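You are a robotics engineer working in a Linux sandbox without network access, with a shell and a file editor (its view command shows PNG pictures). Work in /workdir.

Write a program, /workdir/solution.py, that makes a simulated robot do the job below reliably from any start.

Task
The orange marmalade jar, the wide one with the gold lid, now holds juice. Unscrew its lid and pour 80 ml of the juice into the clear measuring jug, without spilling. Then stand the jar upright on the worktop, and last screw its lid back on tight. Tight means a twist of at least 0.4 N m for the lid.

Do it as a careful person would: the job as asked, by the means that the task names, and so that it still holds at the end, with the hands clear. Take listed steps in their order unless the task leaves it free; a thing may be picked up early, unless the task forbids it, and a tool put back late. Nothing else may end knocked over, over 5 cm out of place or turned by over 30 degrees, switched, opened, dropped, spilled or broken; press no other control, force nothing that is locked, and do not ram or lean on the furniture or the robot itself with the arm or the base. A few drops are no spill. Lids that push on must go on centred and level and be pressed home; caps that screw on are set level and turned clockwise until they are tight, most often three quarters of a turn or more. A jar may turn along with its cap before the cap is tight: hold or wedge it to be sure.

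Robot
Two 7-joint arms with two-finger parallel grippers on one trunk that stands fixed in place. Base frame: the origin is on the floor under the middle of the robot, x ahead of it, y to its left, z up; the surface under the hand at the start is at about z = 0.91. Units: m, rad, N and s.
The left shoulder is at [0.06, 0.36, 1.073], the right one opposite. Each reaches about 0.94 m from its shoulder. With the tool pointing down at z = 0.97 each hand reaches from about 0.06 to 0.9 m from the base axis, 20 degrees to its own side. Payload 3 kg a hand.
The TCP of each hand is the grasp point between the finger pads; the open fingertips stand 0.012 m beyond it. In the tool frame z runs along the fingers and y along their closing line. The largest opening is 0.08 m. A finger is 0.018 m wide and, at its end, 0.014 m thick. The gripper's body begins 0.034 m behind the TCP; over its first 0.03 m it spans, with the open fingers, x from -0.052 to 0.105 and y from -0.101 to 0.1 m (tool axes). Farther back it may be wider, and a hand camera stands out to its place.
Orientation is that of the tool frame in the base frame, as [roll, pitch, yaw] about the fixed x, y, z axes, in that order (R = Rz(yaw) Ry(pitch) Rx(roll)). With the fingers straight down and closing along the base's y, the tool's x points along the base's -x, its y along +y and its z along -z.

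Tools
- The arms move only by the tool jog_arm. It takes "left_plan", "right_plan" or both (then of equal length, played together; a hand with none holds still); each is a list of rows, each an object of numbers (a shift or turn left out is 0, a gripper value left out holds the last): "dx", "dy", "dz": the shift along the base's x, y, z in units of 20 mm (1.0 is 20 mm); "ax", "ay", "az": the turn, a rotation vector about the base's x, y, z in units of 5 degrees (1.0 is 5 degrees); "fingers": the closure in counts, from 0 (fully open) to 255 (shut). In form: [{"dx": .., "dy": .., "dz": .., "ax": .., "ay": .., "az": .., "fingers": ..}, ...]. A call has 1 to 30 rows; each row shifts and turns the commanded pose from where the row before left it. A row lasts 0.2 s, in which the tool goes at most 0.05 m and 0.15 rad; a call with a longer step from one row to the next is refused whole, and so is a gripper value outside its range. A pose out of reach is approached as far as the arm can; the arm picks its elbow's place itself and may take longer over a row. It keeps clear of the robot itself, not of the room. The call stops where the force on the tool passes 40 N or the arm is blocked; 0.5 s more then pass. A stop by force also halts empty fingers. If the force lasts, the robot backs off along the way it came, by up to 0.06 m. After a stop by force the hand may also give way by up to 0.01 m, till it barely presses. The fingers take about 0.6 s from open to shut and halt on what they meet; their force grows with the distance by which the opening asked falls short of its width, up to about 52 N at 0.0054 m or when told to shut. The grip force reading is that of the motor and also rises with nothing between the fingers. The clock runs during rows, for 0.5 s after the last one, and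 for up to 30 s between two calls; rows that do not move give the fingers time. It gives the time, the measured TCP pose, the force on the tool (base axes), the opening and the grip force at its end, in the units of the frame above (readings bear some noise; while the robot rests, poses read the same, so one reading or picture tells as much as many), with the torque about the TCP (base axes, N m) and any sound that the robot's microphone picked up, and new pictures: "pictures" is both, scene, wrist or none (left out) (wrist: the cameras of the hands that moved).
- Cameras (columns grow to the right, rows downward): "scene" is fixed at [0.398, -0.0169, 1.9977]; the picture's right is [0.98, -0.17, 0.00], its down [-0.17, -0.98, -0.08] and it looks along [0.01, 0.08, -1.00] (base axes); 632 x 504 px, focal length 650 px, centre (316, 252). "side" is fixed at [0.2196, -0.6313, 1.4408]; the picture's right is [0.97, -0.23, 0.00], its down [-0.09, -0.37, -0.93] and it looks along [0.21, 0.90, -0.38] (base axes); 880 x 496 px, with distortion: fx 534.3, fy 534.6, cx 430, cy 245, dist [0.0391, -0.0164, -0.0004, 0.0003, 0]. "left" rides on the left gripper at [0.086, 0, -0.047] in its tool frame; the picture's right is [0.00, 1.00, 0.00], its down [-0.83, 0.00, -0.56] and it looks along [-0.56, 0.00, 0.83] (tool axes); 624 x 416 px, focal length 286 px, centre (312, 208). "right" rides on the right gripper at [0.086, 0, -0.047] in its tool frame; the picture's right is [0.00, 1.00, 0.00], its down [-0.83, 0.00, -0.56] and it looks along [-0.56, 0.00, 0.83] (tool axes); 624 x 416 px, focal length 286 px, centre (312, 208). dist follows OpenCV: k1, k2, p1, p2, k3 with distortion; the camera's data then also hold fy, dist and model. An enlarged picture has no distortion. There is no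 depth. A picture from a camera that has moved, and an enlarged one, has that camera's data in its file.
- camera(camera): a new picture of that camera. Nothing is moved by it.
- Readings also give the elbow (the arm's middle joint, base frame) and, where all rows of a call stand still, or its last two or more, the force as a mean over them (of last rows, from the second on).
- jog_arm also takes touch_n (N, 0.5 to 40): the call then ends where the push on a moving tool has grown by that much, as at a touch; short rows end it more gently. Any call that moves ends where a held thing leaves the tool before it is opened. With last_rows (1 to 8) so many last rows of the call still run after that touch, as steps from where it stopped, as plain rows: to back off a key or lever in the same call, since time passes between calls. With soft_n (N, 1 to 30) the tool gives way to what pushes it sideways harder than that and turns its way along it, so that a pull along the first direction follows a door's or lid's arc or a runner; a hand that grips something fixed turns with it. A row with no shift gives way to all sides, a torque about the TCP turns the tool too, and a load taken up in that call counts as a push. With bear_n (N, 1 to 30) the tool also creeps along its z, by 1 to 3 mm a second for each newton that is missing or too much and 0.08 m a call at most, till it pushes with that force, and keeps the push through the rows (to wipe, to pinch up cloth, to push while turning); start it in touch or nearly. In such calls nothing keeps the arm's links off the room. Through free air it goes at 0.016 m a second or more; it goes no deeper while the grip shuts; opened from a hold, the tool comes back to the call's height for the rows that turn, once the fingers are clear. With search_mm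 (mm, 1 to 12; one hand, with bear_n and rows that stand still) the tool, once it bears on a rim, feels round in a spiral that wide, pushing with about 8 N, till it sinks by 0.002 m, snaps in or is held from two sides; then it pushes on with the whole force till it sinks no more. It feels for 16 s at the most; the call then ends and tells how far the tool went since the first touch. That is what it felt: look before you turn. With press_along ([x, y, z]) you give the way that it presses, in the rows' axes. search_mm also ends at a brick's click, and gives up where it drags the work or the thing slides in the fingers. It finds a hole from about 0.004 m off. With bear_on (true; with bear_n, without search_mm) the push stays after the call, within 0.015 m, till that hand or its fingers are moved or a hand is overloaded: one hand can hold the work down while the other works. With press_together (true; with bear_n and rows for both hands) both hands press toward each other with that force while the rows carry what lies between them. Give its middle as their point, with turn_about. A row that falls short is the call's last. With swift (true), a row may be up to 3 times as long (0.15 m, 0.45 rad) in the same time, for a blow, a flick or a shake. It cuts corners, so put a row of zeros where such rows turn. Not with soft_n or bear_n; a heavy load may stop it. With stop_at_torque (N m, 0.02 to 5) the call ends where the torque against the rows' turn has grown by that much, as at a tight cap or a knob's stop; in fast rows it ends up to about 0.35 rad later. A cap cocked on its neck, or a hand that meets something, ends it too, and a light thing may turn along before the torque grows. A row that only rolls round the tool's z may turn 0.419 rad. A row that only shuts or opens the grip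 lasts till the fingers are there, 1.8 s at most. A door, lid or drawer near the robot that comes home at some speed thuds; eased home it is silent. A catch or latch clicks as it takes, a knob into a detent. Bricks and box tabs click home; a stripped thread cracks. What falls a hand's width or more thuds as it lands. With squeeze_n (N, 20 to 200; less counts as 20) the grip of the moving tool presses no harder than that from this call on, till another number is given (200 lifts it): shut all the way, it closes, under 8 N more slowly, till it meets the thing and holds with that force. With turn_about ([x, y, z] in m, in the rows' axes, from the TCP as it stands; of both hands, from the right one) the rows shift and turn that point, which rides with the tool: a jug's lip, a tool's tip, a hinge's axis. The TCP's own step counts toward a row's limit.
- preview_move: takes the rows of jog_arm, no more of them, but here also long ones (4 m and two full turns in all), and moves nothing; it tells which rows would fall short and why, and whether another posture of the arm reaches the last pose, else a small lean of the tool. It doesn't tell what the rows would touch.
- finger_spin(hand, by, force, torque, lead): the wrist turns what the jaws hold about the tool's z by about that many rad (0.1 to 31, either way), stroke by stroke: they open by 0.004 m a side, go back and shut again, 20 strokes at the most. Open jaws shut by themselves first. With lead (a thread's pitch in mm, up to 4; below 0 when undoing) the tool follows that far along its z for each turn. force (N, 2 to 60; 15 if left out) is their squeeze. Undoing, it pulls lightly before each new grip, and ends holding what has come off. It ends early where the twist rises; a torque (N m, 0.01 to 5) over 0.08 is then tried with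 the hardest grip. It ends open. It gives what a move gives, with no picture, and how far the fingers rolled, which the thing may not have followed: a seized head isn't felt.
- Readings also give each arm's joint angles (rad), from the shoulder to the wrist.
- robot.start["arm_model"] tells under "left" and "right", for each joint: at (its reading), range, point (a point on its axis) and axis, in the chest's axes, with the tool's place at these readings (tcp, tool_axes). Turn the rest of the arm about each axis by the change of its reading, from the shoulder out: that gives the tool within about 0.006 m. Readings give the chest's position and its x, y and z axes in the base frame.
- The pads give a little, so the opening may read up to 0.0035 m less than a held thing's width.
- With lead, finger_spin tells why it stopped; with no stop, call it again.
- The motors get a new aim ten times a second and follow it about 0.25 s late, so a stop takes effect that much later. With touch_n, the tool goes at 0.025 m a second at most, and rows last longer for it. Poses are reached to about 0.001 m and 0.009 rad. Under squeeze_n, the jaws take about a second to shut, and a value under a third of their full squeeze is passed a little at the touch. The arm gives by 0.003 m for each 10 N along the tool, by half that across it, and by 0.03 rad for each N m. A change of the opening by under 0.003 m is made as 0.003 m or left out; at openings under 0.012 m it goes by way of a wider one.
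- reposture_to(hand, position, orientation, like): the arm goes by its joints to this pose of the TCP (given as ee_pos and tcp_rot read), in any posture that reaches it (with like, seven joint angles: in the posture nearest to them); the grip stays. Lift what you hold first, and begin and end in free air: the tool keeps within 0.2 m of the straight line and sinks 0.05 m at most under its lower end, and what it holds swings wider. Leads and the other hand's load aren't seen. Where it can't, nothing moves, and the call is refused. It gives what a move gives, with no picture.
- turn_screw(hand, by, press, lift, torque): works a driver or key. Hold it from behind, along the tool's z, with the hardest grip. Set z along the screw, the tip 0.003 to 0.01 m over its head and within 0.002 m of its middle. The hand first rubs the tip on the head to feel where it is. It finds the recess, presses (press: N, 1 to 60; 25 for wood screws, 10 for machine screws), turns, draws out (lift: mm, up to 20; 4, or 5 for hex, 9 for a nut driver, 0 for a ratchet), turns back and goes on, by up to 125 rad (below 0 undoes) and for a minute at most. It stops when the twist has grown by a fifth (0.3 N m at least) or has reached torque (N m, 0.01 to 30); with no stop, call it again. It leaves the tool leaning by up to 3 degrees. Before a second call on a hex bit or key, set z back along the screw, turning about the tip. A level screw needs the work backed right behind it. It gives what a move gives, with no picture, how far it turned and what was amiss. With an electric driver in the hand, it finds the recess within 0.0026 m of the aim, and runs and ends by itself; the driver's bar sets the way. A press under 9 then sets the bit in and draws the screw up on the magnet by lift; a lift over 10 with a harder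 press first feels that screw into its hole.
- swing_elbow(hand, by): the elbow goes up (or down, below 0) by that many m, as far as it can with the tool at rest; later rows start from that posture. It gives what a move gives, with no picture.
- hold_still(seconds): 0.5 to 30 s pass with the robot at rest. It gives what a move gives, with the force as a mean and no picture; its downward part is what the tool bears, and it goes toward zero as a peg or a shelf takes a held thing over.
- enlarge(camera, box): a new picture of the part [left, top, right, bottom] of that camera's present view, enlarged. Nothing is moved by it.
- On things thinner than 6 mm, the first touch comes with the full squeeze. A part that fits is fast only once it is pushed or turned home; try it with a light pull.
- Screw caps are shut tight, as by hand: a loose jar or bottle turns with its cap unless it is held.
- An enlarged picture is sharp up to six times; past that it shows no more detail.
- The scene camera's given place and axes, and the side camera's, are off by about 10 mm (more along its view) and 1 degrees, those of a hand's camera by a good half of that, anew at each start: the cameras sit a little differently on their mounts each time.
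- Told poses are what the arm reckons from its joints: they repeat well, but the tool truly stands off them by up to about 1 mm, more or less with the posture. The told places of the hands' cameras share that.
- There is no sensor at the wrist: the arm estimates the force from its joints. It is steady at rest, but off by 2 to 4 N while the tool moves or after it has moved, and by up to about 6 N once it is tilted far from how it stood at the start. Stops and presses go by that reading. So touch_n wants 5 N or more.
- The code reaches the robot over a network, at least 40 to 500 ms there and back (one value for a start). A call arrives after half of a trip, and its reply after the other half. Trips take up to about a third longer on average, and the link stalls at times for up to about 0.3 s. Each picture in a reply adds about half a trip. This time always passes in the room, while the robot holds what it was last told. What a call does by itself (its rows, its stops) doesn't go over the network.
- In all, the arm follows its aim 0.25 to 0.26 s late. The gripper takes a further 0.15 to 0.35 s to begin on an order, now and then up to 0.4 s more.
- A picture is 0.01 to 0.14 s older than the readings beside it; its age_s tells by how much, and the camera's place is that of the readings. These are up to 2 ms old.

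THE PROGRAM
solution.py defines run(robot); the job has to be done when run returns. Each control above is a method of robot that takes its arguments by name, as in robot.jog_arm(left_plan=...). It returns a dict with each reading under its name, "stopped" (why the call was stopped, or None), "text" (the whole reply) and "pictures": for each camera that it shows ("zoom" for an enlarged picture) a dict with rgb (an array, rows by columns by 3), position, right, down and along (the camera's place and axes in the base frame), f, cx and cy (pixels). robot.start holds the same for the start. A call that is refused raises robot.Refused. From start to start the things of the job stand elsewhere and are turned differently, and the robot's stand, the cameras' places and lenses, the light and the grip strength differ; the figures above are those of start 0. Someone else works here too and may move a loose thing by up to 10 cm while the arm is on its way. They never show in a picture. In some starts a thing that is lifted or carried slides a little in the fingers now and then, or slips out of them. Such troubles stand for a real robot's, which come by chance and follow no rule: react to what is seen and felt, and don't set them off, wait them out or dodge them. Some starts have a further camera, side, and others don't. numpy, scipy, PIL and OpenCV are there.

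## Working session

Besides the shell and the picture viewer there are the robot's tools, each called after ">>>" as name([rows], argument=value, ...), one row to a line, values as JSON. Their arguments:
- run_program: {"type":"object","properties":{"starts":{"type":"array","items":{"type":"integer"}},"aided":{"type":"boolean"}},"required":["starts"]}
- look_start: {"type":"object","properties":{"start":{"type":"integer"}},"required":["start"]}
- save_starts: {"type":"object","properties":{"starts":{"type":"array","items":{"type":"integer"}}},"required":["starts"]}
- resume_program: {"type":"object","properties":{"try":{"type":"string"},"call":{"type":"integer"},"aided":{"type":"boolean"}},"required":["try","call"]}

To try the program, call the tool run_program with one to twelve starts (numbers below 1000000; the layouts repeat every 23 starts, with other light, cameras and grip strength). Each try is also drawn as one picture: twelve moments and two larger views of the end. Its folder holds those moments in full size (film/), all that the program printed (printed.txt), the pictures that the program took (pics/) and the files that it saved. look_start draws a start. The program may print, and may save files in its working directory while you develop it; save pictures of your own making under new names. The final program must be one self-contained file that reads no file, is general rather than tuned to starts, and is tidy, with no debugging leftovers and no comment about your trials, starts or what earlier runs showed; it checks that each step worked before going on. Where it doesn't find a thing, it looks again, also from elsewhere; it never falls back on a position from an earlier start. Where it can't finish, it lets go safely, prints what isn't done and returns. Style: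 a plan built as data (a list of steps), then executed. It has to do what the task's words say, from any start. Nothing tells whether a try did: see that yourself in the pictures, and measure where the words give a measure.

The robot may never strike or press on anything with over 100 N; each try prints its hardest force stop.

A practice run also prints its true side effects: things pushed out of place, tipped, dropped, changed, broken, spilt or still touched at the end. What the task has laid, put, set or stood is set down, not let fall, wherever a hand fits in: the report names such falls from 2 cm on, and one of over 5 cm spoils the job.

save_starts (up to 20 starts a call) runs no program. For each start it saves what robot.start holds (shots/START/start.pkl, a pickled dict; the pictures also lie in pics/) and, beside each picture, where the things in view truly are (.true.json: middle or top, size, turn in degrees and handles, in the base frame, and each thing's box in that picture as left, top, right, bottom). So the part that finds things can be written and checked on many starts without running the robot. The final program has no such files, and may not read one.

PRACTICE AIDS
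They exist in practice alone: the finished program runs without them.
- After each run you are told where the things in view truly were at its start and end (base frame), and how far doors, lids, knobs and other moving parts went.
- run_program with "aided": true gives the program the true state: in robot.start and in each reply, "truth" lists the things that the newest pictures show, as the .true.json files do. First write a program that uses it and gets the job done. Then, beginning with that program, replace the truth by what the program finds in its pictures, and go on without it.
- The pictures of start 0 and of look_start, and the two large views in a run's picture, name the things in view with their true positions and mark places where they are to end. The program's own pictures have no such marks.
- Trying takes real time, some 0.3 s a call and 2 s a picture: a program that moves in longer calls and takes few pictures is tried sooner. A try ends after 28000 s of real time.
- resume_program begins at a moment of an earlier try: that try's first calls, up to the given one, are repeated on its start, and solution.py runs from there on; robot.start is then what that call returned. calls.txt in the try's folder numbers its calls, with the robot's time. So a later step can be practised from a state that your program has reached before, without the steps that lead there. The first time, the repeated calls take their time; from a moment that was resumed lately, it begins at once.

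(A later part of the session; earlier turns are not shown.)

View /tmp/m.png

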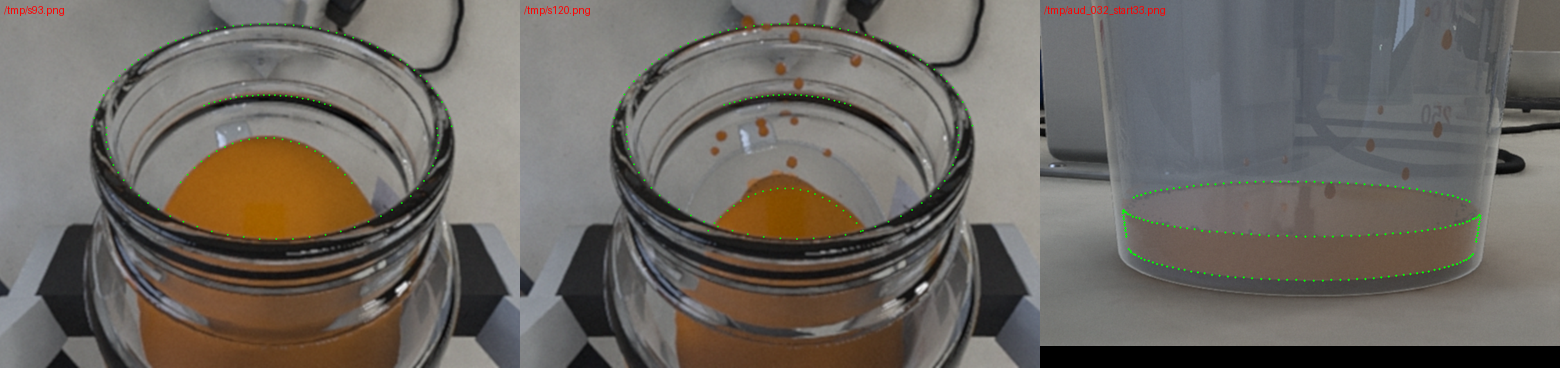

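```bash
cd /workdir; ls; ls src dev; wc -l src/*; cat src/e_job.py
```

```text
__pycache__
dev
pics
runs
shots
solution.py
src
src_v1
start0
summ.py
dev:
audit.py
ba.py
base.py
build.sh
build_audit.sh
common.py
draw.py
e1.py
e2.py
e3.py
e4.py
e5.py
e6.py
e_job_old.txt
fing.py
fingfit.py
kin.py
lid0.py
lidfit.py
lidfit2.py
load.py
map.py
mont.py
t1.py
t10.py
t11.py
t12.py
t13.py
t14.py
t15.py
t16.py
t17.py
t18.py
t19.py
t2.py
t20.py
t21.py
t22.py
t23.py
t24.py
t25.py
t26.py
t27.py
t28.py
t29.py
t3.py
t30.py
t31.py
t32.py
t33.py
t34.py
t35.py
t36.py
t37.py
t38.py
t39.py
t4.py
t40.py
t41.py
t42.py
t43.py
t44.py
t45.py
t5.py
t6.py
t7.py
t8.py
t9.py
t_ik.py
tr.py
trace.py
vis0.py
x1.py
x13.npy
x2.py
x3.py
x4.py
x5.py

src:
a_head.py
b_vision.py
c_plan.py
d_arm.py
e_job.py
f_run.py
  100 src/a_head.py
  312 src/b_vision.py
  210 src/c_plan.py
  152 src/d_arm.py
  475 src/e_job.py
   41 src/f_run.py
 1290 total

# ---------------------------------------------------------------- the job

SURVEYS = [([0.29, 0.27], [0.29, -0.09]), ([0.37, 0.37], [0.37, 0.0]),   # places of the left and right camera
           ([0.42, 0.12], [0.40, -0.26]), ([0.25, 0.33], [0.48, -0.08])]
SURVEY_HEIGHT, SURVEY_LEAN = 0.51, math.radians(14)
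LID_CARRY, LID_HOVER = 0.19, 0.019
LID_OVER_RIM = 0.0052                     # the shut lid's top, as the holder's camera sees both
RISE_PER_STROKE, LOOSE_RISE = 0.0011, 0.0035
AJAR = 20                                 # finger counts that just clear the lid
HELD_PLAY = (0.012, 0, 0.014, 0.2)        # how far the jar may slide in the fingers
CARRY_TILT, SIGHT_TILT = math.radians(15), math.radians(50)
FIRM_NM, AMPLE_NM = 1.4 * TIGHT_NM, 2 * TIGHT_NM


def seen(thing, name):
    if thing is None:
        raise Trouble(f'{name} is not to be seen where it was')
    return thing


class Job:
    """The steps, and what is known so far."""

    def __init__(self, robot):
        readings = dict(robot.start)
        self.holder, self.opener = Arm(robot, readings, 'left', 0.0705), Arm(robot, readings, 'right', 0.0595)
        self.holder.other, self.opener.other = self.opener, self.holder
        self.room = self.jar = self.lid = None        # the lid has a spot only while it lies on the worktop
        self.yaw = self.pour_yaw = None               # of the holder
        self.posture = self.first_posture = None      # the holder's over the jar, and before it went there
        self.seat = None                              # of the jar in the holder, once it has been opened
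        self.gauge_tilt = self.full_ml = self.left_ml = None
        self.extra_tilt = math.radians(1)             # what it takes to pour, beyond bringing the juice to the lip

    poured_ml = property(lambda self: self.full_ml - self.left_ml if self.full_ml else 0.0)
    lifted = property(lambda self: self.holder.height > HOLD_HEIGHT + 0.03)

    # ------------------------------------------------------------ finding and holding the jar

    def calibrate(self):
        self.holder.calibrate()
        self.opener.calibrate()

    def survey(self):
        """Find the jar, the jug and the free worktop, looking from more places till they are clear."""
        tool = down_tool(0.0, SURVEY_LEAN)
        bare, lids, rings = False, [], []
        for places in SURVEYS:
            moves = list(zip((self.holder, self.opener), above(places, SURVEY_HEIGHT) - tool @ CAMERA_AT))
            for arm, tcp in sorted(moves, key=lambda move: -abs(move[1][1] - move[0].other.tcp[1])):
                arm.go(tcp, tool)
            for view in (self.holder.look(), self.opener.look()):
                bare |= bare_cells(view)
                lids.append(find_lid(view, SHUT_HEIGHT))
                rings.append(jug_scores(view))
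            if len(lids) < 4 or not any(lids):
                continue
            self.jar = max(filter(None, lids), key=lambda lid: lid[1])[0]
            jug = clear_best(np.sort(rings, axis=0)[-2:].mean(axis=0) * ~near(self.jar, JAR_RADIUS + JUG_FOOT))
            debug('survey', self.jar, jug, *DBG)
            if jug is not None:
                self.room = Room(bare, self.jar, jug)
                return
        raise Trouble('the jug was not found' if any(lids) else 'the jar was not found')

    def best_station(self, spots, yaws, cost):
        """The best spot and holder's yaw for working on the jar, with the lid in reach if it is off; or None."""
        for spot, yaw, over, at in rank_stations(self.room, self.holder.chain, self.opener.chain, spots, yaws, cost):
            if self.lid is None or length(spot - self.lid) > 0.09 and self.way_to_lid(spot, at):
                return spot, yaw, over
        return None

    def way_to_lid(self, jar, holder_joints):
        return plan_lid_place(self.room, self.opener.chain, self.opener.joints, self.lid[None], [0], jar,
                              self.holder.chain.balls(holder_joints[None]))

    def choose_station(self):
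        """The spot, near the jar's, where both hands can best work on it, with the holder's yaw and posture."""
        spots = spots_round(np.array([0.42, -0.06]), 0.3, 0.03)
        spots = np.vstack([self.jar, spots[(self.room.footing(spots) > JAR_RADIUS + 0.02) & (spots[:, 0] < 0.56)]])
        way = length(spots - self.jar)
        cost = way + 0.2 * (way > 0) + 0.3 * ~self.room.clear_way(self.jar, spots, JAR_RADIUS)
        skews = np.radians([43, 50, 57, 64, 72, 82, 95])
        station = self.best_station(np.repeat(spots, len(skews), 0),
                                    np.add.outer(self.holder.chain.bearing(spots), skews).ravel(),
                                    np.add.outer(cost, 0.1 * abs(skews - skews[3])).ravel())
        if station is None:
            raise Trouble('there is no room to work on the jar')
        debug('station', station[0], np.degrees(station[1]))
        return station

    def take_lid(self, spot, height, tool, lifts=(0.14, 0.04)):
        """Home in on the lid from above and grip it. Returns its spot."""
        for lift in lifts:
            self.opener.go(above(spot, height + lift), tool)
            spot = seen(find_lid(self.opener.look(), height, near(spot, 0.03)), 'the lid')[0]
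        self.opener.go(above(spot, height + 0.025), tool)
        self.opener.go(above(spot, height + LID_GRIP), tool, touch_n=10)
        self.opener.grip()
        return spot

    def make_room(self):
        """Carry the shut jar by its lid to where both hands can work on it, if it does not stand there."""
        arm = self.opener
        station, self.yaw, self.posture = self.choose_station()
        if length(station - self.jar) < 1e-6:
            return
        lift = 0.02 if self.room.clear_way(self.jar, station[None], JAR_RADIUS)[0] else JUG_HEIGHT + 0.02
        stops = above(np.linspace(self.jar, station, 5), SHUT_HEIGHT + LID_GRIP)
        yaws = arm.chain.bearing(self.jar) + np.radians(np.arange(-80, 81, 10))
        poses = [(np.tile(stop, (len(yaws), 1)), down_tool(yaws)) for stop in stops]
        ease = self.room.ease(arm.chain, np.tile(arm.joints, (len(yaws), 1)), poses)[1]
        yaw = yaws[(ease.clip(None, 1.5) - 0.1 * abs(yaws - yaws.mean() + 0.4)).argmax()]
        self.holder.go(*HOLDER_REST)
        self.take_lid(self.jar, SHUT_HEIGHT, down_tool(yaw))
        arm.go(arm.tcp + lift * UP, pace=0.5)
        arm.go(stops[-1] + lift * UP, pace=0.6)
        arm.set_down(SHUT_HEIGHT + LID_GRIP)
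        arm.open()
        arm.rise(SHUT_HEIGHT + 0.05)
        self.jar = seen(find_lid(arm.look(), SHUT_HEIGHT, near(station, 0.02)), 'the jar')[0]
        arm.rise(0.3)

    def spot_jar(self, within):
        """Where the holder's camera sees the standing jar, shut or open, near its known spot; or None."""
        view = self.holder.look()
        if self.holder.height < HOLD_HEIGHT + 0.03:
            top = locate_lid(view, above(self.jar, SHUT_HEIGHT))
            if top is not None:
                return top[:2]
        elif found := find_lid(view, SHUT_HEIGHT, near(self.jar, within)):
            return found[0]
        guess = np.r_[(above(self.jar, RIM_HEIGHT) - view.tcp) @ view.tool @ LEVEL, 0]
        seat = find_seat(view, guess, (within, within, 0, 0))
        debug('open jar', guess, *DBG)
        return None if seat is None else jar_pose(view.tcp, view.tool, seat)[0][:2]

    def close_in(self):
        """From above and behind the jar, bring the holder round it, looking at it on the way, and grip."""
        arm = self.holder
        for up in (0.06, 0.0):
            arm.go(*holding(self.jar, self.yaw, ENTRY_BACK, up), touch_n=12)
            self.jar = seen(self.spot_jar(0.015), 'the jar')
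        arm.go(*holding(self.jar, self.yaw, 0.04))
        arm.go(*holding(self.jar, self.yaw), pace=0.4, touch_n=10)
        arm.grip()

    def hold_jar(self):
        """Take the shut jar from the side."""
        self.opener.go(*OPENER_REST)
        self.first_posture = self.holder.joints
        self.holder.swing(self.posture)
        self.jar = seen(self.spot_jar(0.015), 'the jar')
        self.close_in()

    def keep_hold(self):
        """Find the jar and take it again if it has left the holder."""
        arm = self.holder
        if arm.holds:
            return
        arm.open()
        arm.rise(HOLD_HEIGHT + CARRY_UP)
        for back, up in ((0, 0.12), (0, CARRY_UP), (0.03, 0.14)):
            arm.go(*holding(self.jar, self.yaw, ENTRY_BACK + back, up))
            spot = self.spot_jar(0.05)
            if spot is not None:
                self.jar = spot
                return self.close_in()
        raise Trouble('the jar does not stand where it was')

    # ------------------------------------------------------------ opening

    def lid_on_jar(self):
        """Where the holder's camera sees the top of the lid on the standing jar; or None."""
        return locate_lid(self.holder.look(), above(self.jar, SHUT_HEIGHT + LOOSE_RISE / 2))

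    def find_loose_lid(self):
        """Find the lid on the worktop."""
        arm = self.opener
        views = [(above(self.jar + shift, 0.4), down_tool(math.radians(yaw)))
                 for shift, yaw in (([0.05, -0.2], 110), ([0.15, -0.08], 170), ([0.0, -0.12], 45))]
        for pose in [OPENER_REST] + views:
            arm.go(*pose)
            view = arm.look()
            found = find_lid(view, LID_HEIGHT, self.room.in_plain_view(view.place))
            debug('loose lid', *DBG)
            if found:
                self.lid = found[0]
                return arm.go(*OPENER_REST)
        raise Trouble('the lid was not found')

    def unscrew(self, top):
        """Turn the lid, seen with its top there, stroke by stroke till it follows a light pull, and lift it."""
        arm = self.opener
        risen = np.clip(top[2] - WORKTOP - SHUT_HEIGHT - 0.0015, 0, LOOSE_RISE)
        shut = above(self.take_lid(self.jar, SHUT_HEIGHT + risen, stroke_tool(self.yaw, 0)), SHUT_HEIGHT + LID_GRIP)
        for _ in range(8):
            before = arm.height
            arm.jog([{'dz': 0.075}] * 4)
            debug('pull', arm.height - before, arm.force, self.holder.height)
            if arm.height - before > 0.0044 or not arm.holds:
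                arm.go(arm.tcp + 0.015 * UP, touch_n=8)
                return arm.rise(LID_CARRY)
            arm.jog([{'dz': -0.3}])
            arm.open(AJAR)
            arm.go(shut + risen * UP, stroke_tool(self.yaw, 0))
            arm.grip()
            rise = RISE_PER_STROKE * (risen < LOOSE_RISE)
            arm.pass_through([(shut + (risen + share * rise) * UP, stroke_tool(self.yaw, share)) for share in eased(18)])
            risen += rise
        raise Trouble('the lid does not come off')

    def open_jar(self):
        """Unscrew the lid and lay it on the worktop."""
        arm = self.opener
        self.keep_hold()
        if (top := self.lid_on_jar()) is not None:
            self.unscrew(top)
            spots = spots_round(self.jar - [0, 0.2], 0.21, 0.03)
            spots = spots[(self.room.footing(spots) > 0.06) & (length(spots - self.jar) > 0.13)]
            place = plan_lid_place(self.room, arm.chain, arm.joints, spots, length(spots - self.jar), self.jar,
                                   self.holder.balls())
            if place is None:
                raise Trouble('there is no room for the lid')
            arm.go(above(place[0], LID_CARRY), down_tool(place[1]), pace=0.7)
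            arm.set_down(LID_HEIGHT + LID_GRIP)
        self.clear_opener()
        self.seat = find_seat(self.holder.look(), standing_seat(WORK_DEPTH), HELD_PLAY)
        if self.seat is None:
            self.holder.open()
            raise Trouble('the jar does not sit right in the hand')

    # ------------------------------------------------------------ pouring

    def check_seat(self):
        """See how the jar sits in the hand now. Returns the view, the middle of the rim and the jar's axes."""
        view = self.holder.look()
        self.seat = seen(find_seat(view, self.seat, HELD_PLAY), 'the rim')
        debug('seat', 1000 * self.seat)
        return view, *jar_pose(view.tcp, view.tool, self.seat)

    def regrip(self, depth):
        """Let the jar stand free, and take it again that far short of its axis."""
        arm = self.holder
        arm.open()
        arm.wait(0.5)
        self.jar = seen(self.spot_jar(0.015), 'the jar')
        arm.go(*holding(self.jar, self.yaw, depth - WORK_DEPTH), touch_n=10)
        arm.grip()
        self.seat = standing_seat(depth)
        self.check_seat()

    def lift_jar(self):
        self.keep_hold()
        if not self.lifted:
            self.regrip(POUR_DEPTH)
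        self.holder.rise(HOLD_HEIGHT + CARRY_UP)

    def tip(self, degrees_per_s, *aim):
        """Bring the jar smoothly to a tilt, with its lip so far back from the jug's axis and so much higher."""
        tilt = self.jar_tilt()
        off = self.holder.tcp - pouring(self.room.jug, self.pour_yaw, self.seat, tilt)[0]
        start = np.array([tilt, -off @ heading(self.pour_yaw), off[2]])
        change = aim - start
        seconds = max(math.degrees(abs(change[0])) / degrees_per_s, length(change[1:]) / 0.05, 0.5)
        self.holder.pass_through([pouring(self.room.jug, self.pour_yaw, self.seat, *(start + share * change))
                                  for share in eased(math.ceil(5 * seconds))])

    def jar_tilt(self):
        return self.seat[3] - math.asin(self.holder.tool[2, 2])

    def dry_tilt(self):
        """A tilt at which the juice is still well short of the lip."""
        return tilt_that_keeps(self.left_ml) - math.radians(8)

    def gauge(self):
        """Measure the juice that is left in the jar."""
        for seconds in (1.5, 2, 3):
            self.holder.wait(seconds)
            ml = measure_juice(*self.check_seat())
            debug('gauge', ml, *DBG)
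            if ml is not None:
                self.left_ml = ml
                return
        raise Trouble('the juice is not to be seen')

    def sight_jug(self, view):
        """For each cell near the jug's known spot, how clearly the holder's view shows the jug there."""
        top, axes = jar_pose(view.tcp, view.tool, self.seat)
        fingers = view.tcp + np.array([(0, y, z) for y in (-0.07, 0.07) for z in (0.012, -0.03)]) @ view.tool.T
        hidden = np.vstack([top + ring(RIM_RADIUS + 0.003) @ axes.T, fingers])
        return jug_scores(view, hidden) * near(self.room.jug, 0.13)

    def jug_in_place(self, view):
        scores = self.sight_jug(view)
        spot, score = best_cell(scores * near(self.room.jug, 0.012))
        debug('jug', spot, score, scores.max())
        if score < max(0.28, 0.85 * scores.max()):
            return False
        self.room.jug = spot
        return True

    def come_to_jug(self):
        """Carry the jar to the jug's near side, following the jug if it stands elsewhere now."""
        arm = self.holder
        for _ in range(3):
            self.pour_yaw = plan_pour(self.room, arm.chain, arm.joints, self.seat, self.opener.balls())
            arm.go(*pouring(self.room.jug, self.pour_yaw, self.seat, CARRY_TILT, SIGHT_BACK, 0.04), pace=0.4)
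            if self.gauge_tilt is None:
                self.gauge()
                self.gauge_tilt = tilt_for_gauging(self.left_ml)
            else:
                self.check_seat()
            tilt = min(SIGHT_TILT, self.dry_tilt())
            self.tip(15, tilt, SIGHT_BACK, 0.04)
            if self.jug_in_place(arm.look()):
                return
            scores = 0
            for back, up in ((0.08, 0.14), (0.14, 0.1), (0.02, 0.1)):
                self.tip(15, tilt, back, up)
                scores += self.sight_jug(arm.look())
            self.tip(15, CARRY_TILT, SIGHT_BACK, 0.04)
            self.room.jug = seen(clear_best(scores), 'the jug')
            debug('jug moved to', self.room.jug, *DBG)
        raise Trouble('the jug does not stay in one place')

    def pour_to(self, tilt):
        """Tip the jar slowly to a tilt, let it run till it stops, and come back.

        Returns the tilt that was reached, or None if the jar had slid in the fingers and nothing was poured.
        """
        self.tip(15, self.dry_tilt(), 0.0, 0.0)
        view, reached = self.holder.look(), None
        if rim_is_at(view, self.seat):
            if not self.jug_in_place(view):
                raise Trouble('the jug is not under the jar')
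            self.tip(4, tilt - math.radians(1), 0.0, 0.0)
            self.tip(1, tilt, 0.0, 0.0)
            self.holder.wait(4)
            reached = self.jar_tilt()
            debug('aimed', np.degrees(tilt), np.degrees(reached))
        self.tip(15, SIGHT_TILT, 0.0, 0.0)
        return reached

    def pour(self):
        """Pour most of the juice, measure what is left, and pour what is missing."""
        self.lift_jar()
        self.come_to_jug()
        reached = None
        for _ in range(8):
            pitch = self.seat[3]
            self.tip(15, self.gauge_tilt, -GAUGE_AHEAD, 0.04)
            self.gauge()
            self.full_ml = self.full_ml or self.left_ml
            debug('POURED', self.poured_ml, 'full', self.full_ml, 'extra', np.degrees(self.extra_tilt))
            if reached is not None and abs(self.seat[3] - pitch) < 0.015:
                self.extra_tilt = reached - tilt_that_keeps(self.left_ml)
            if self.poured_ml > WANTED_ML - 2:
                return
            if self.full_ml < WANTED_ML + 5:
                raise Trouble('there is too little juice in the jar')
            portion = max(0.8 * (WANTED_ML - self.poured_ml), 2.5)
            reached = self.pour_to(tilt_that_keeps(self.left_ml - portion) + self.extra_tilt)
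        raise Trouble('the juice does not run')

    def tip_back(self):
        if self.holder.holds and self.lifted and self.jar_tilt() > CARRY_TILT + 0.1:
            self.tip(15, CARRY_TILT, 0.0, 0.04)

    def put_jar_down(self):
        arm = self.holder
        self.tip_back()
        arm.go(*holding(self.jar, self.yaw, POUR_DEPTH - WORK_DEPTH, CARRY_UP + 0.03), pace=0.4)
        self.check_seat()
        tool = level_tool(self.yaw, -self.seat[3])
        arm.go(above(self.jar, RIM_HEIGHT + CARRY_UP) - jar_pose(0, tool, self.seat)[0], tool)
        arm.set_down(arm.height - CARRY_UP)
        debug('stood', arm.tcp, arm.force)

    def stand_jar(self):
        """Stand the jar on the worktop, where the lid can be fetched and put on, and hold it there."""
        if not self.lifted and self.lid_on_jar() is not None:
            return
        self.keep_hold()
        self.tip_back()
        self.find_loose_lid()
        if self.best_station(self.jar[None], np.array([self.yaw]), 0) is None:
            self.lift_jar()
            self.jar, self.yaw, _ = self.choose_station()
        if self.lifted:
            self.put_jar_down()
        self.regrip(WORK_DEPTH)

    # ------------------------------------------------------------ shutting

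    def shut_jar(self):
        """Set the lid on the jar and screw it tight."""
        arm, tool = self.opener, stroke_tool(self.yaw, 1)
        if self.lid is None:
            self.unscrew(seen(self.lid_on_jar(), 'the lid'))
        else:
            way = self.way_to_lid(self.jar, self.holder.joints)
            if way is None:
                raise Trouble('the lid is out of reach')
            self.take_lid(self.lid, LID_HEIGHT, down_tool(way[1]))
            arm.rise(LID_CARRY)
        self.lid = None
        top = jar_pose(self.holder.tcp, self.holder.tool, self.seat)[0] + LID_OVER_RIM * UP
        hover = top + LID_HOVER * UP
        arm.go(above(top, LID_CARRY), tool, pace=0.7)
        arm.go(above(top, SHUT_HEIGHT + LID_GRIP + LID_HOVER), pace=0.5, touch_n=8)
        off = seen(locate_lid(self.holder.look(), hover), 'the lid') - hover
        debug('lid off by', 1000 * off, DBG[1])
        arm.go(arm.tcp - off)
        arm.set_down(arm.height - LID_HOVER + LOOSE_RISE)
        arm.open()
        arm.rise(SHUT_HEIGHT + 0.04)
        self.tighten(self.take_lid(self.jar, SHUT_HEIGHT + LOOSE_RISE, tool, (0.04,)))
        off = seen(self.lid_on_jar(), 'the lid') - top
        debug('shut off by', 1000 * off, DBG[1])
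        if off[2] > 0.002:
            raise Trouble('the lid is not screwed home')

    def tighten(self, axis):
        """Turn the lid clockwise in steps, small ones once it bites, till both hands feel the twist; then let go."""
        arm, biting, firm = self.opener, False, 0
        for stroke in range(1, 11):
            slack = arm.twist - self.holder.twist
            while (left := turn_between(stroke_tool(self.yaw, 0), arm.tool)[2]) > math.radians(2):
                if biting:
                    arm.jog([{'az': -0.2}] * 3)
                else:
                    rows = [{'az': -min(math.degrees(left), 15) / 20}] * 4
                    biting = bool(arm.jog(rows, bear_n=5, stop_at_torque=FIRM_NM))
                twist = (arm.twist - self.holder.twist - slack) / 2
                debug('turned', arm.tcp, np.degrees(left), twist, arm.twist, self.holder.twist, biting)
                biting = biting or twist > 0.5 * FIRM_NM
                firm += twist > FIRM_NM
                if twist > AMPLE_NM or firm == 6:
                    return arm.open()
            arm.open(AJAR)
            arm.go(above(axis, SHUT_HEIGHT + LID_GRIP + max(LOOSE_RISE - stroke * RISE_PER_STROKE, 0)),
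                   stroke_tool(self.yaw, 1))
            arm.grip()
        raise Trouble('the lid does not get tight')

    # ------------------------------------------------------------ letting go

    def clear_opener(self):
        arm = self.opener
        if arm.holds:
            arm.sink(LID_HEIGHT)
        arm.open()
        arm.rise(0.25)
        arm.go(*OPENER_REST)

    def clear_hands(self):
        """Let go of everything, setting it down first, and take both hands away."""
        arm = self.holder
        self.clear_opener()
        if self.first_posture is None:
            return
        if arm.holds and self.lifted:
            self.put_jar_down()
        arm.open()
        if arm.height < HOLD_HEIGHT + 0.07:
            arm.go(*holding(self.jar, self.yaw, ENTRY_BACK, arm.height - HOLD_HEIGHT), pace=0.5)
        arm.rise(HOLD_HEIGHT + CARRY_UP)

    def start_over(self):
        self.clear_hands()
        if self.first_posture is not None:
            self.holder.swing(self.first_posture)
            self.first_posture = None
```

```bash
cd /workdir; cat src/a_head.py src/f_run.py src/d_arm.py
```

```text
"""Unscrew the marmalade jar, pour 80 ml into the measuring jug, stand the jar down and shut it.

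The left hand holds the jar from the side and pours; the right hand works the lid from above.
Everything is found with the hand cameras, whose mounts are first measured from the finger pads.
"""
import math
import warnings

import cv2
import numpy as np
from scipy import ndimage
from scipy.optimize import least_squares
from scipy.spatial.transform import Rotation

warnings.filterwarnings('ignore', 'Gimbal lock')

WANTED_ML = 80.0
TIGHT_NM = 0.4

# Sizes of the things, in m. Heights count from the worktop.
WORKTOP = 0.91
JAR_RADIUS, JAR_HEIGHT, SHUT_HEIGHT = 0.036, 0.103, 0.106
LID_HEIGHT = 0.014
LID_RINGS = ((0.0295, -0.003), (0.0303, -0.0138), (0.027, -0.0002))   # radius, and height from the lid's top
RIM_RADIUS, RIM_BEAD = 0.0262, 0.001     # the jar's rim is a ring of glass with a round section
RIM_HEIGHT = JAR_HEIGHT - RIM_BEAD
BAND_RADIUS, BAND_DEPTH = 0.029, 0.0197  # where the glass bends out to the shoulder, under the rim
BORE = ((0.0, 0.013, 0.026, 0.097, 0.099), (0.0252, 0.0252, 0.035, 0.035, 0.033))   # depth under the rim, radius
JUICE_RADIUS = 0.033                     # the juice's edge shows a little inside the wall
JUG_RIM, JUG_FOOT, JUG_HEIGHT, JUG_WITH_HANDLE = 0.059, 0.045, 0.145, 0.103
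CLUTTER_HEIGHT = 0.125

UP = np.array([0.0, 0.0, 1.0])
LEVEL = np.array([[0.0, 0.0, 1.0], [0.0, -1.0, 0.0], [1.0, 0.0, 0.0]])   # tool axes, fingers ahead, camera on top


class Trouble(Exception):
    """A step did not work."""


# ---------------------------------------------------------------- geometry

def turned(vector):
    return Rotation.from_rotvec(vector).as_matrix()


def turn_between(first, second):
    """The rotation vector, in base axes, that takes the first axes to the second."""
    return Rotation.from_matrix(second @ np.swapaxes(first, -1, -2)).as_rotvec()


def level_tool(yaw, pitch=0.0):
    """Tool axes with the fingers along yaw, dipped by pitch, and the camera on top."""
    yaw, pitch = (np.asarray(a, float)[..., None] for a in (yaw, pitch))
    return turned(yaw * UP) @ turned(pitch * [0, 1, 0]) @ LEVEL


def down_tool(yaw, lean=0.0):
    """Tool axes with the fingers down and the camera looking towards yaw."""
    return level_tool(np.add(yaw, math.pi), math.pi / 2 - lean)


def heading(yaw):
    return np.stack([np.cos(yaw), np.sin(yaw), np.zeros_like(yaw)], -1)


def above(spot, height):
    """The point at a height over a spot (x, y) of the worktop."""
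    spot = np.asarray(spot, float)[..., :2]
    return np.concatenate([spot, np.full_like(spot[..., :1], WORKTOP + height)], -1)


def ring(radius, height=0.0, count=72):
    return radius * heading(np.arange(count) * 2 * math.pi / count) + height * UP


def length(vectors):
    return np.linalg.norm(vectors, axis=-1)


def juice_below(drop, tilt):
    """The ml in a jar at that tilt whose surface lies by drop lower than the middle of the rim."""
    step = BORE[0][-1] / 1000
    depth = (np.arange(1000) + 0.5) * step
    radius = np.interp(depth, *BORE)
    chord = np.clip((drop - depth * math.cos(tilt)) / (radius * max(math.sin(tilt), 1e-6)), -1, 1)
    return 1e6 * step * np.sum(radius ** 2 * (np.arccos(chord) - chord * np.sqrt(1 - chord ** 2)))


def tilt_that_keeps(ml):
    """The tilt at which so much juice stays in the jar, level with its lip."""
    tilts = np.radians(np.arange(100.0, 10.0, -1.0))
    return float(np.interp(ml, [juice_below(RIM_RADIUS * math.sin(tilt), tilt) for tilt in tilts], tilts))


def tilt_for_gauging(ml):
    """The tilt that brings so much juice well into view on the jar's far wall, yet not up to its shoulder."""
    radius = max(BORE[1])
    level = BORE[0][-1] - 1e-6 * ml / (math.pi * radius ** 2)
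    return math.atan(np.clip((level - 0.035) / radius, 0.1, 0.9))


# What is to be done, how, what to do when that fails, and how many steps to go back then.
PLAN = [
    ("measure the cameras' mounts", Job.calibrate, Job.start_over, 0),
    ('find the jar and the jug', Job.survey, Job.start_over, 0),
    ('make room round the jar', Job.make_room, Job.start_over, 1),
    ('hold the jar', Job.hold_jar, Job.start_over, 2),
    ('unscrew the lid', Job.open_jar, Job.clear_opener, 0),
    ('pour 80 ml into the jug', Job.pour, Job.tip_back, 0),
    ('stand the jar upright', Job.stand_jar, Job.tip_back, 0),
    ('screw the lid on tight', Job.shut_jar, Job.clear_opener, 1),
    ('take the hands away', Job.clear_hands, Job.clear_opener, 0),
]
TRIES = 6


def run(robot):
    job, index, failures = Job(robot), 0, [0] * len(PLAN)
    try:
        while index < len(PLAN):
            aim, act, undo, back = PLAN[index]
            debug('==', aim, job.holder.readings['t'])
            try:
                act(job)
                index += 1
            except (Trouble, robot.Refused) as trouble:
                print(f'Could not {aim}: {trouble}.')
                failures[index] += 1
                if failures[index] == TRIES:
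                    raise
                undo(job)
                index -= back
    except (Trouble, robot.Refused) as trouble:
        print(f'Giving up: {trouble}. Not done:', '; '.join(step[0] for step in PLAN[index:]))
        try:
            job.clear_hands()
        except (Trouble, robot.Refused) as trouble:
            print(f'The hands stay where they are: {trouble}.')
    else:
        print(f'Done: {job.poured_ml:.0f} ml poured, and the jar is shut.')

# ---------------------------------------------------------------- driving an arm

def eased(count):
    """Shares of a way, starting and ending softly."""
    return (1 - np.cos(np.arange(1, count + 1) * math.pi / count)) / 2


class Arm:
    """One arm with its gripper and camera. Both arms share the newest readings."""

    def __init__(self, robot, readings, hand, load_width):
        self.robot, self.readings, self.hand, self.load_width = robot, readings, hand, load_width
        self.chain = Chain(robot.start, hand)
        self.mount = np.zeros(6)
        self.other = None

    tcp = property(lambda self: self.read('ee_pos'))
    tool = property(lambda self: Rotation.from_euler('xyz', self.read('tcp_rot')).as_matrix())
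    joints = property(lambda self: self.read('joint angles'))
    width = property(lambda self: float(self.read('grip_width')))
    force = property(lambda self: self.read('ft_force'))
    twist = property(lambda self: self.read('ft_torque')[2])
    holds = property(lambda self: abs(self.width - self.load_width) < 0.0035 and self.read('grasp_force') > 15)
    height = property(lambda self: self.tcp[2] - WORKTOP)

    def read(self, name):
        return np.array(self.readings[f'{self.hand}_{name}'], float)

    def call(self, name, **arguments):
        reply = getattr(self.robot, name)(**arguments)
        self.readings.update(reply)
        return reply

    def jog(self, rows, **options):
        """Play rows; returns why they were stopped, or None."""
        for first in range(0, len(rows), 30):
            stopped = self.call('jog_arm', **{f'{self.hand}_plan': rows[first:first + 30]}, **options)['stopped']
            if stopped:
                return stopped
        return None

    def follow(self, poses, **options):
        """Pass through poses, one for each row; returns why it was stopped, or None."""
        rows, (tcp, tool) = [], (self.tcp, self.tool)
        for next_tcp, next_tool in poses:
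            shift, turn = next_tcp - tcp, turn_between(tool, next_tool)
            parts = int(max(length(shift) / 0.048, length(turn) / 0.145)) + 1
            steps = np.r_[shift / 0.02, np.degrees(turn) / 5] / parts
            rows += [dict(zip(('dx', 'dy', 'dz', 'ax', 'ay', 'az'), steps.tolist()))] * parts
            tcp, tool = next_tcp, next_tool
        return self.jog(rows, **options)

    def glide(self, tcp, tool=None, pace=1.0, **options):
        """Go straight to a pose; returns why it was stopped, or None."""
        shift = tcp - self.tcp
        turn = np.zeros(3) if tool is None else turn_between(self.tool, tool)
        count = math.ceil(max(length(shift) / 0.027, length(turn) / 0.085, 1e-6) / pace) + 1
        return self.follow([(self.tcp + share * shift, turned(share * turn) @ self.tool)
                            for share in eased(count)], **options)

    def go(self, tcp, tool=None, pace=1.0, **options):
        """Go straight to a pose, and make sure of being there."""
        tool = self.tool if tool is None else tool
        shares = eased(8)[:, None]
        way = self.tcp + shares * (tcp - self.tcp), turned(shares * turn_between(self.tool, tool)) @ self.tool
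        self.keep_apart(self.chain.solve(np.tile(self.joints, (8, 1)), *way)[0])
        stopped = self.glide(tcp, tool, pace, **options)
        if not stopped and not self.is_at(tcp, tool):
            stopped = self.glide(tcp, tool, pace, **options)
        self.confirm(stopped, tcp, tool)

    def balls(self):
        return self.chain.balls(self.joints[None])

    def keep_apart(self, postures):
        if gap_between(np.hstack(self.chain.balls(postures)), np.hstack(self.other.balls())).min() < -0.008:
            raise Trouble(f'the {self.hand} arm would meet the other one')

    def is_at(self, tcp, tool):
        return length(self.tcp - tcp) < 0.005 and length(turn_between(self.tool, tool)) < 0.04

    def confirm(self, stopped, tcp, tool):
        if stopped or not self.is_at(tcp, tool):
            raise Trouble(f'the {self.hand} hand did not get to {np.round(tcp, 3)} ({stopped or "out of reach"})')

    def pass_through(self, poses):
        """Pass through poses, and make sure of being at the last."""
        self.confirm(self.follow(poses), *poses[-1])

    def swing(self, posture):
        """Go to the pose of a far posture, along the curve that the joints would take."""
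        count = math.ceil(abs(posture - self.joints).max() / 0.05) + 1
        postures = self.joints + eased(count)[:, None] * (posture - self.joints)
        self.keep_apart(postures)
        self.pass_through(list(zip(*self.chain.forward(postures)[:2])))

    def open(self, counts=0):
        self.jog([{'fingers': counts}])

    def grip(self):
        self.jog([{'fingers': 255}])
        if not self.holds:
            raise Trouble(f'the {self.hand} hand has not got hold')

    def sink(self, height):
        """Creep down till the hand touches, which is expected with the TCP at a height. Returns whether it did."""
        z, steps = self.height, []
        while z > height - 0.008:
            steps.append(0.003 if z > height + 0.007 else 0.001)
            z -= steps[-1]
        return bool(self.jog([{'dz': -step / 0.02} for step in steps], touch_n=6))

    def set_down(self, height):
        """Lower what the hand holds till it stands, expecting that with the TCP at a height over the worktop."""
        if self.height > height + 0.03:
            self.go(above(self.tcp, height + 0.025), pace=0.5)
        for _ in range(4):
            before = self.height
            if not self.sink(height) or not self.holds:
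                break
            if self.height < height + 0.003 or self.height > before - 0.0015:
                return
        raise Trouble(f'the {self.hand} hand ' + ('found nothing to set its load on' if self.holds else 'lost its load'))

    def rise(self, height):
        """Go straight up to a height over the worktop, unless the TCP is higher."""
        if self.height < height:
            self.go(above(self.tcp, height), pace=0.5)

    def wait(self, seconds):
        self.call('hold_still', seconds=seconds)

    def look(self, box=None):
        if box is None:
            picture = self.call('camera', camera=self.hand)['pictures'][self.hand]
        else:
            picture = self.call('enlarge', camera=self.hand, box=box)['pictures']['zoom']
        return View(picture, self.tcp, self.tool, self.mount)

    def calibrate(self):
        """Measure the camera's mount from the open fingers."""
        picture = self.robot.start['pictures'].get(self.hand)
        for _ in range(3):
            picture = picture or self.call('camera', camera=self.hand)['pictures'][self.hand]
            self.mount, share = measure_mount(picture, self.width)
            if share > 0.55:
                return
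            picture = None
            self.go(self.tcp - [0.0, 0.0, 0.02], turned(0.3 * UP) @ self.tool)
        raise Trouble(f'the {self.hand} camera does not show its fingers')
```

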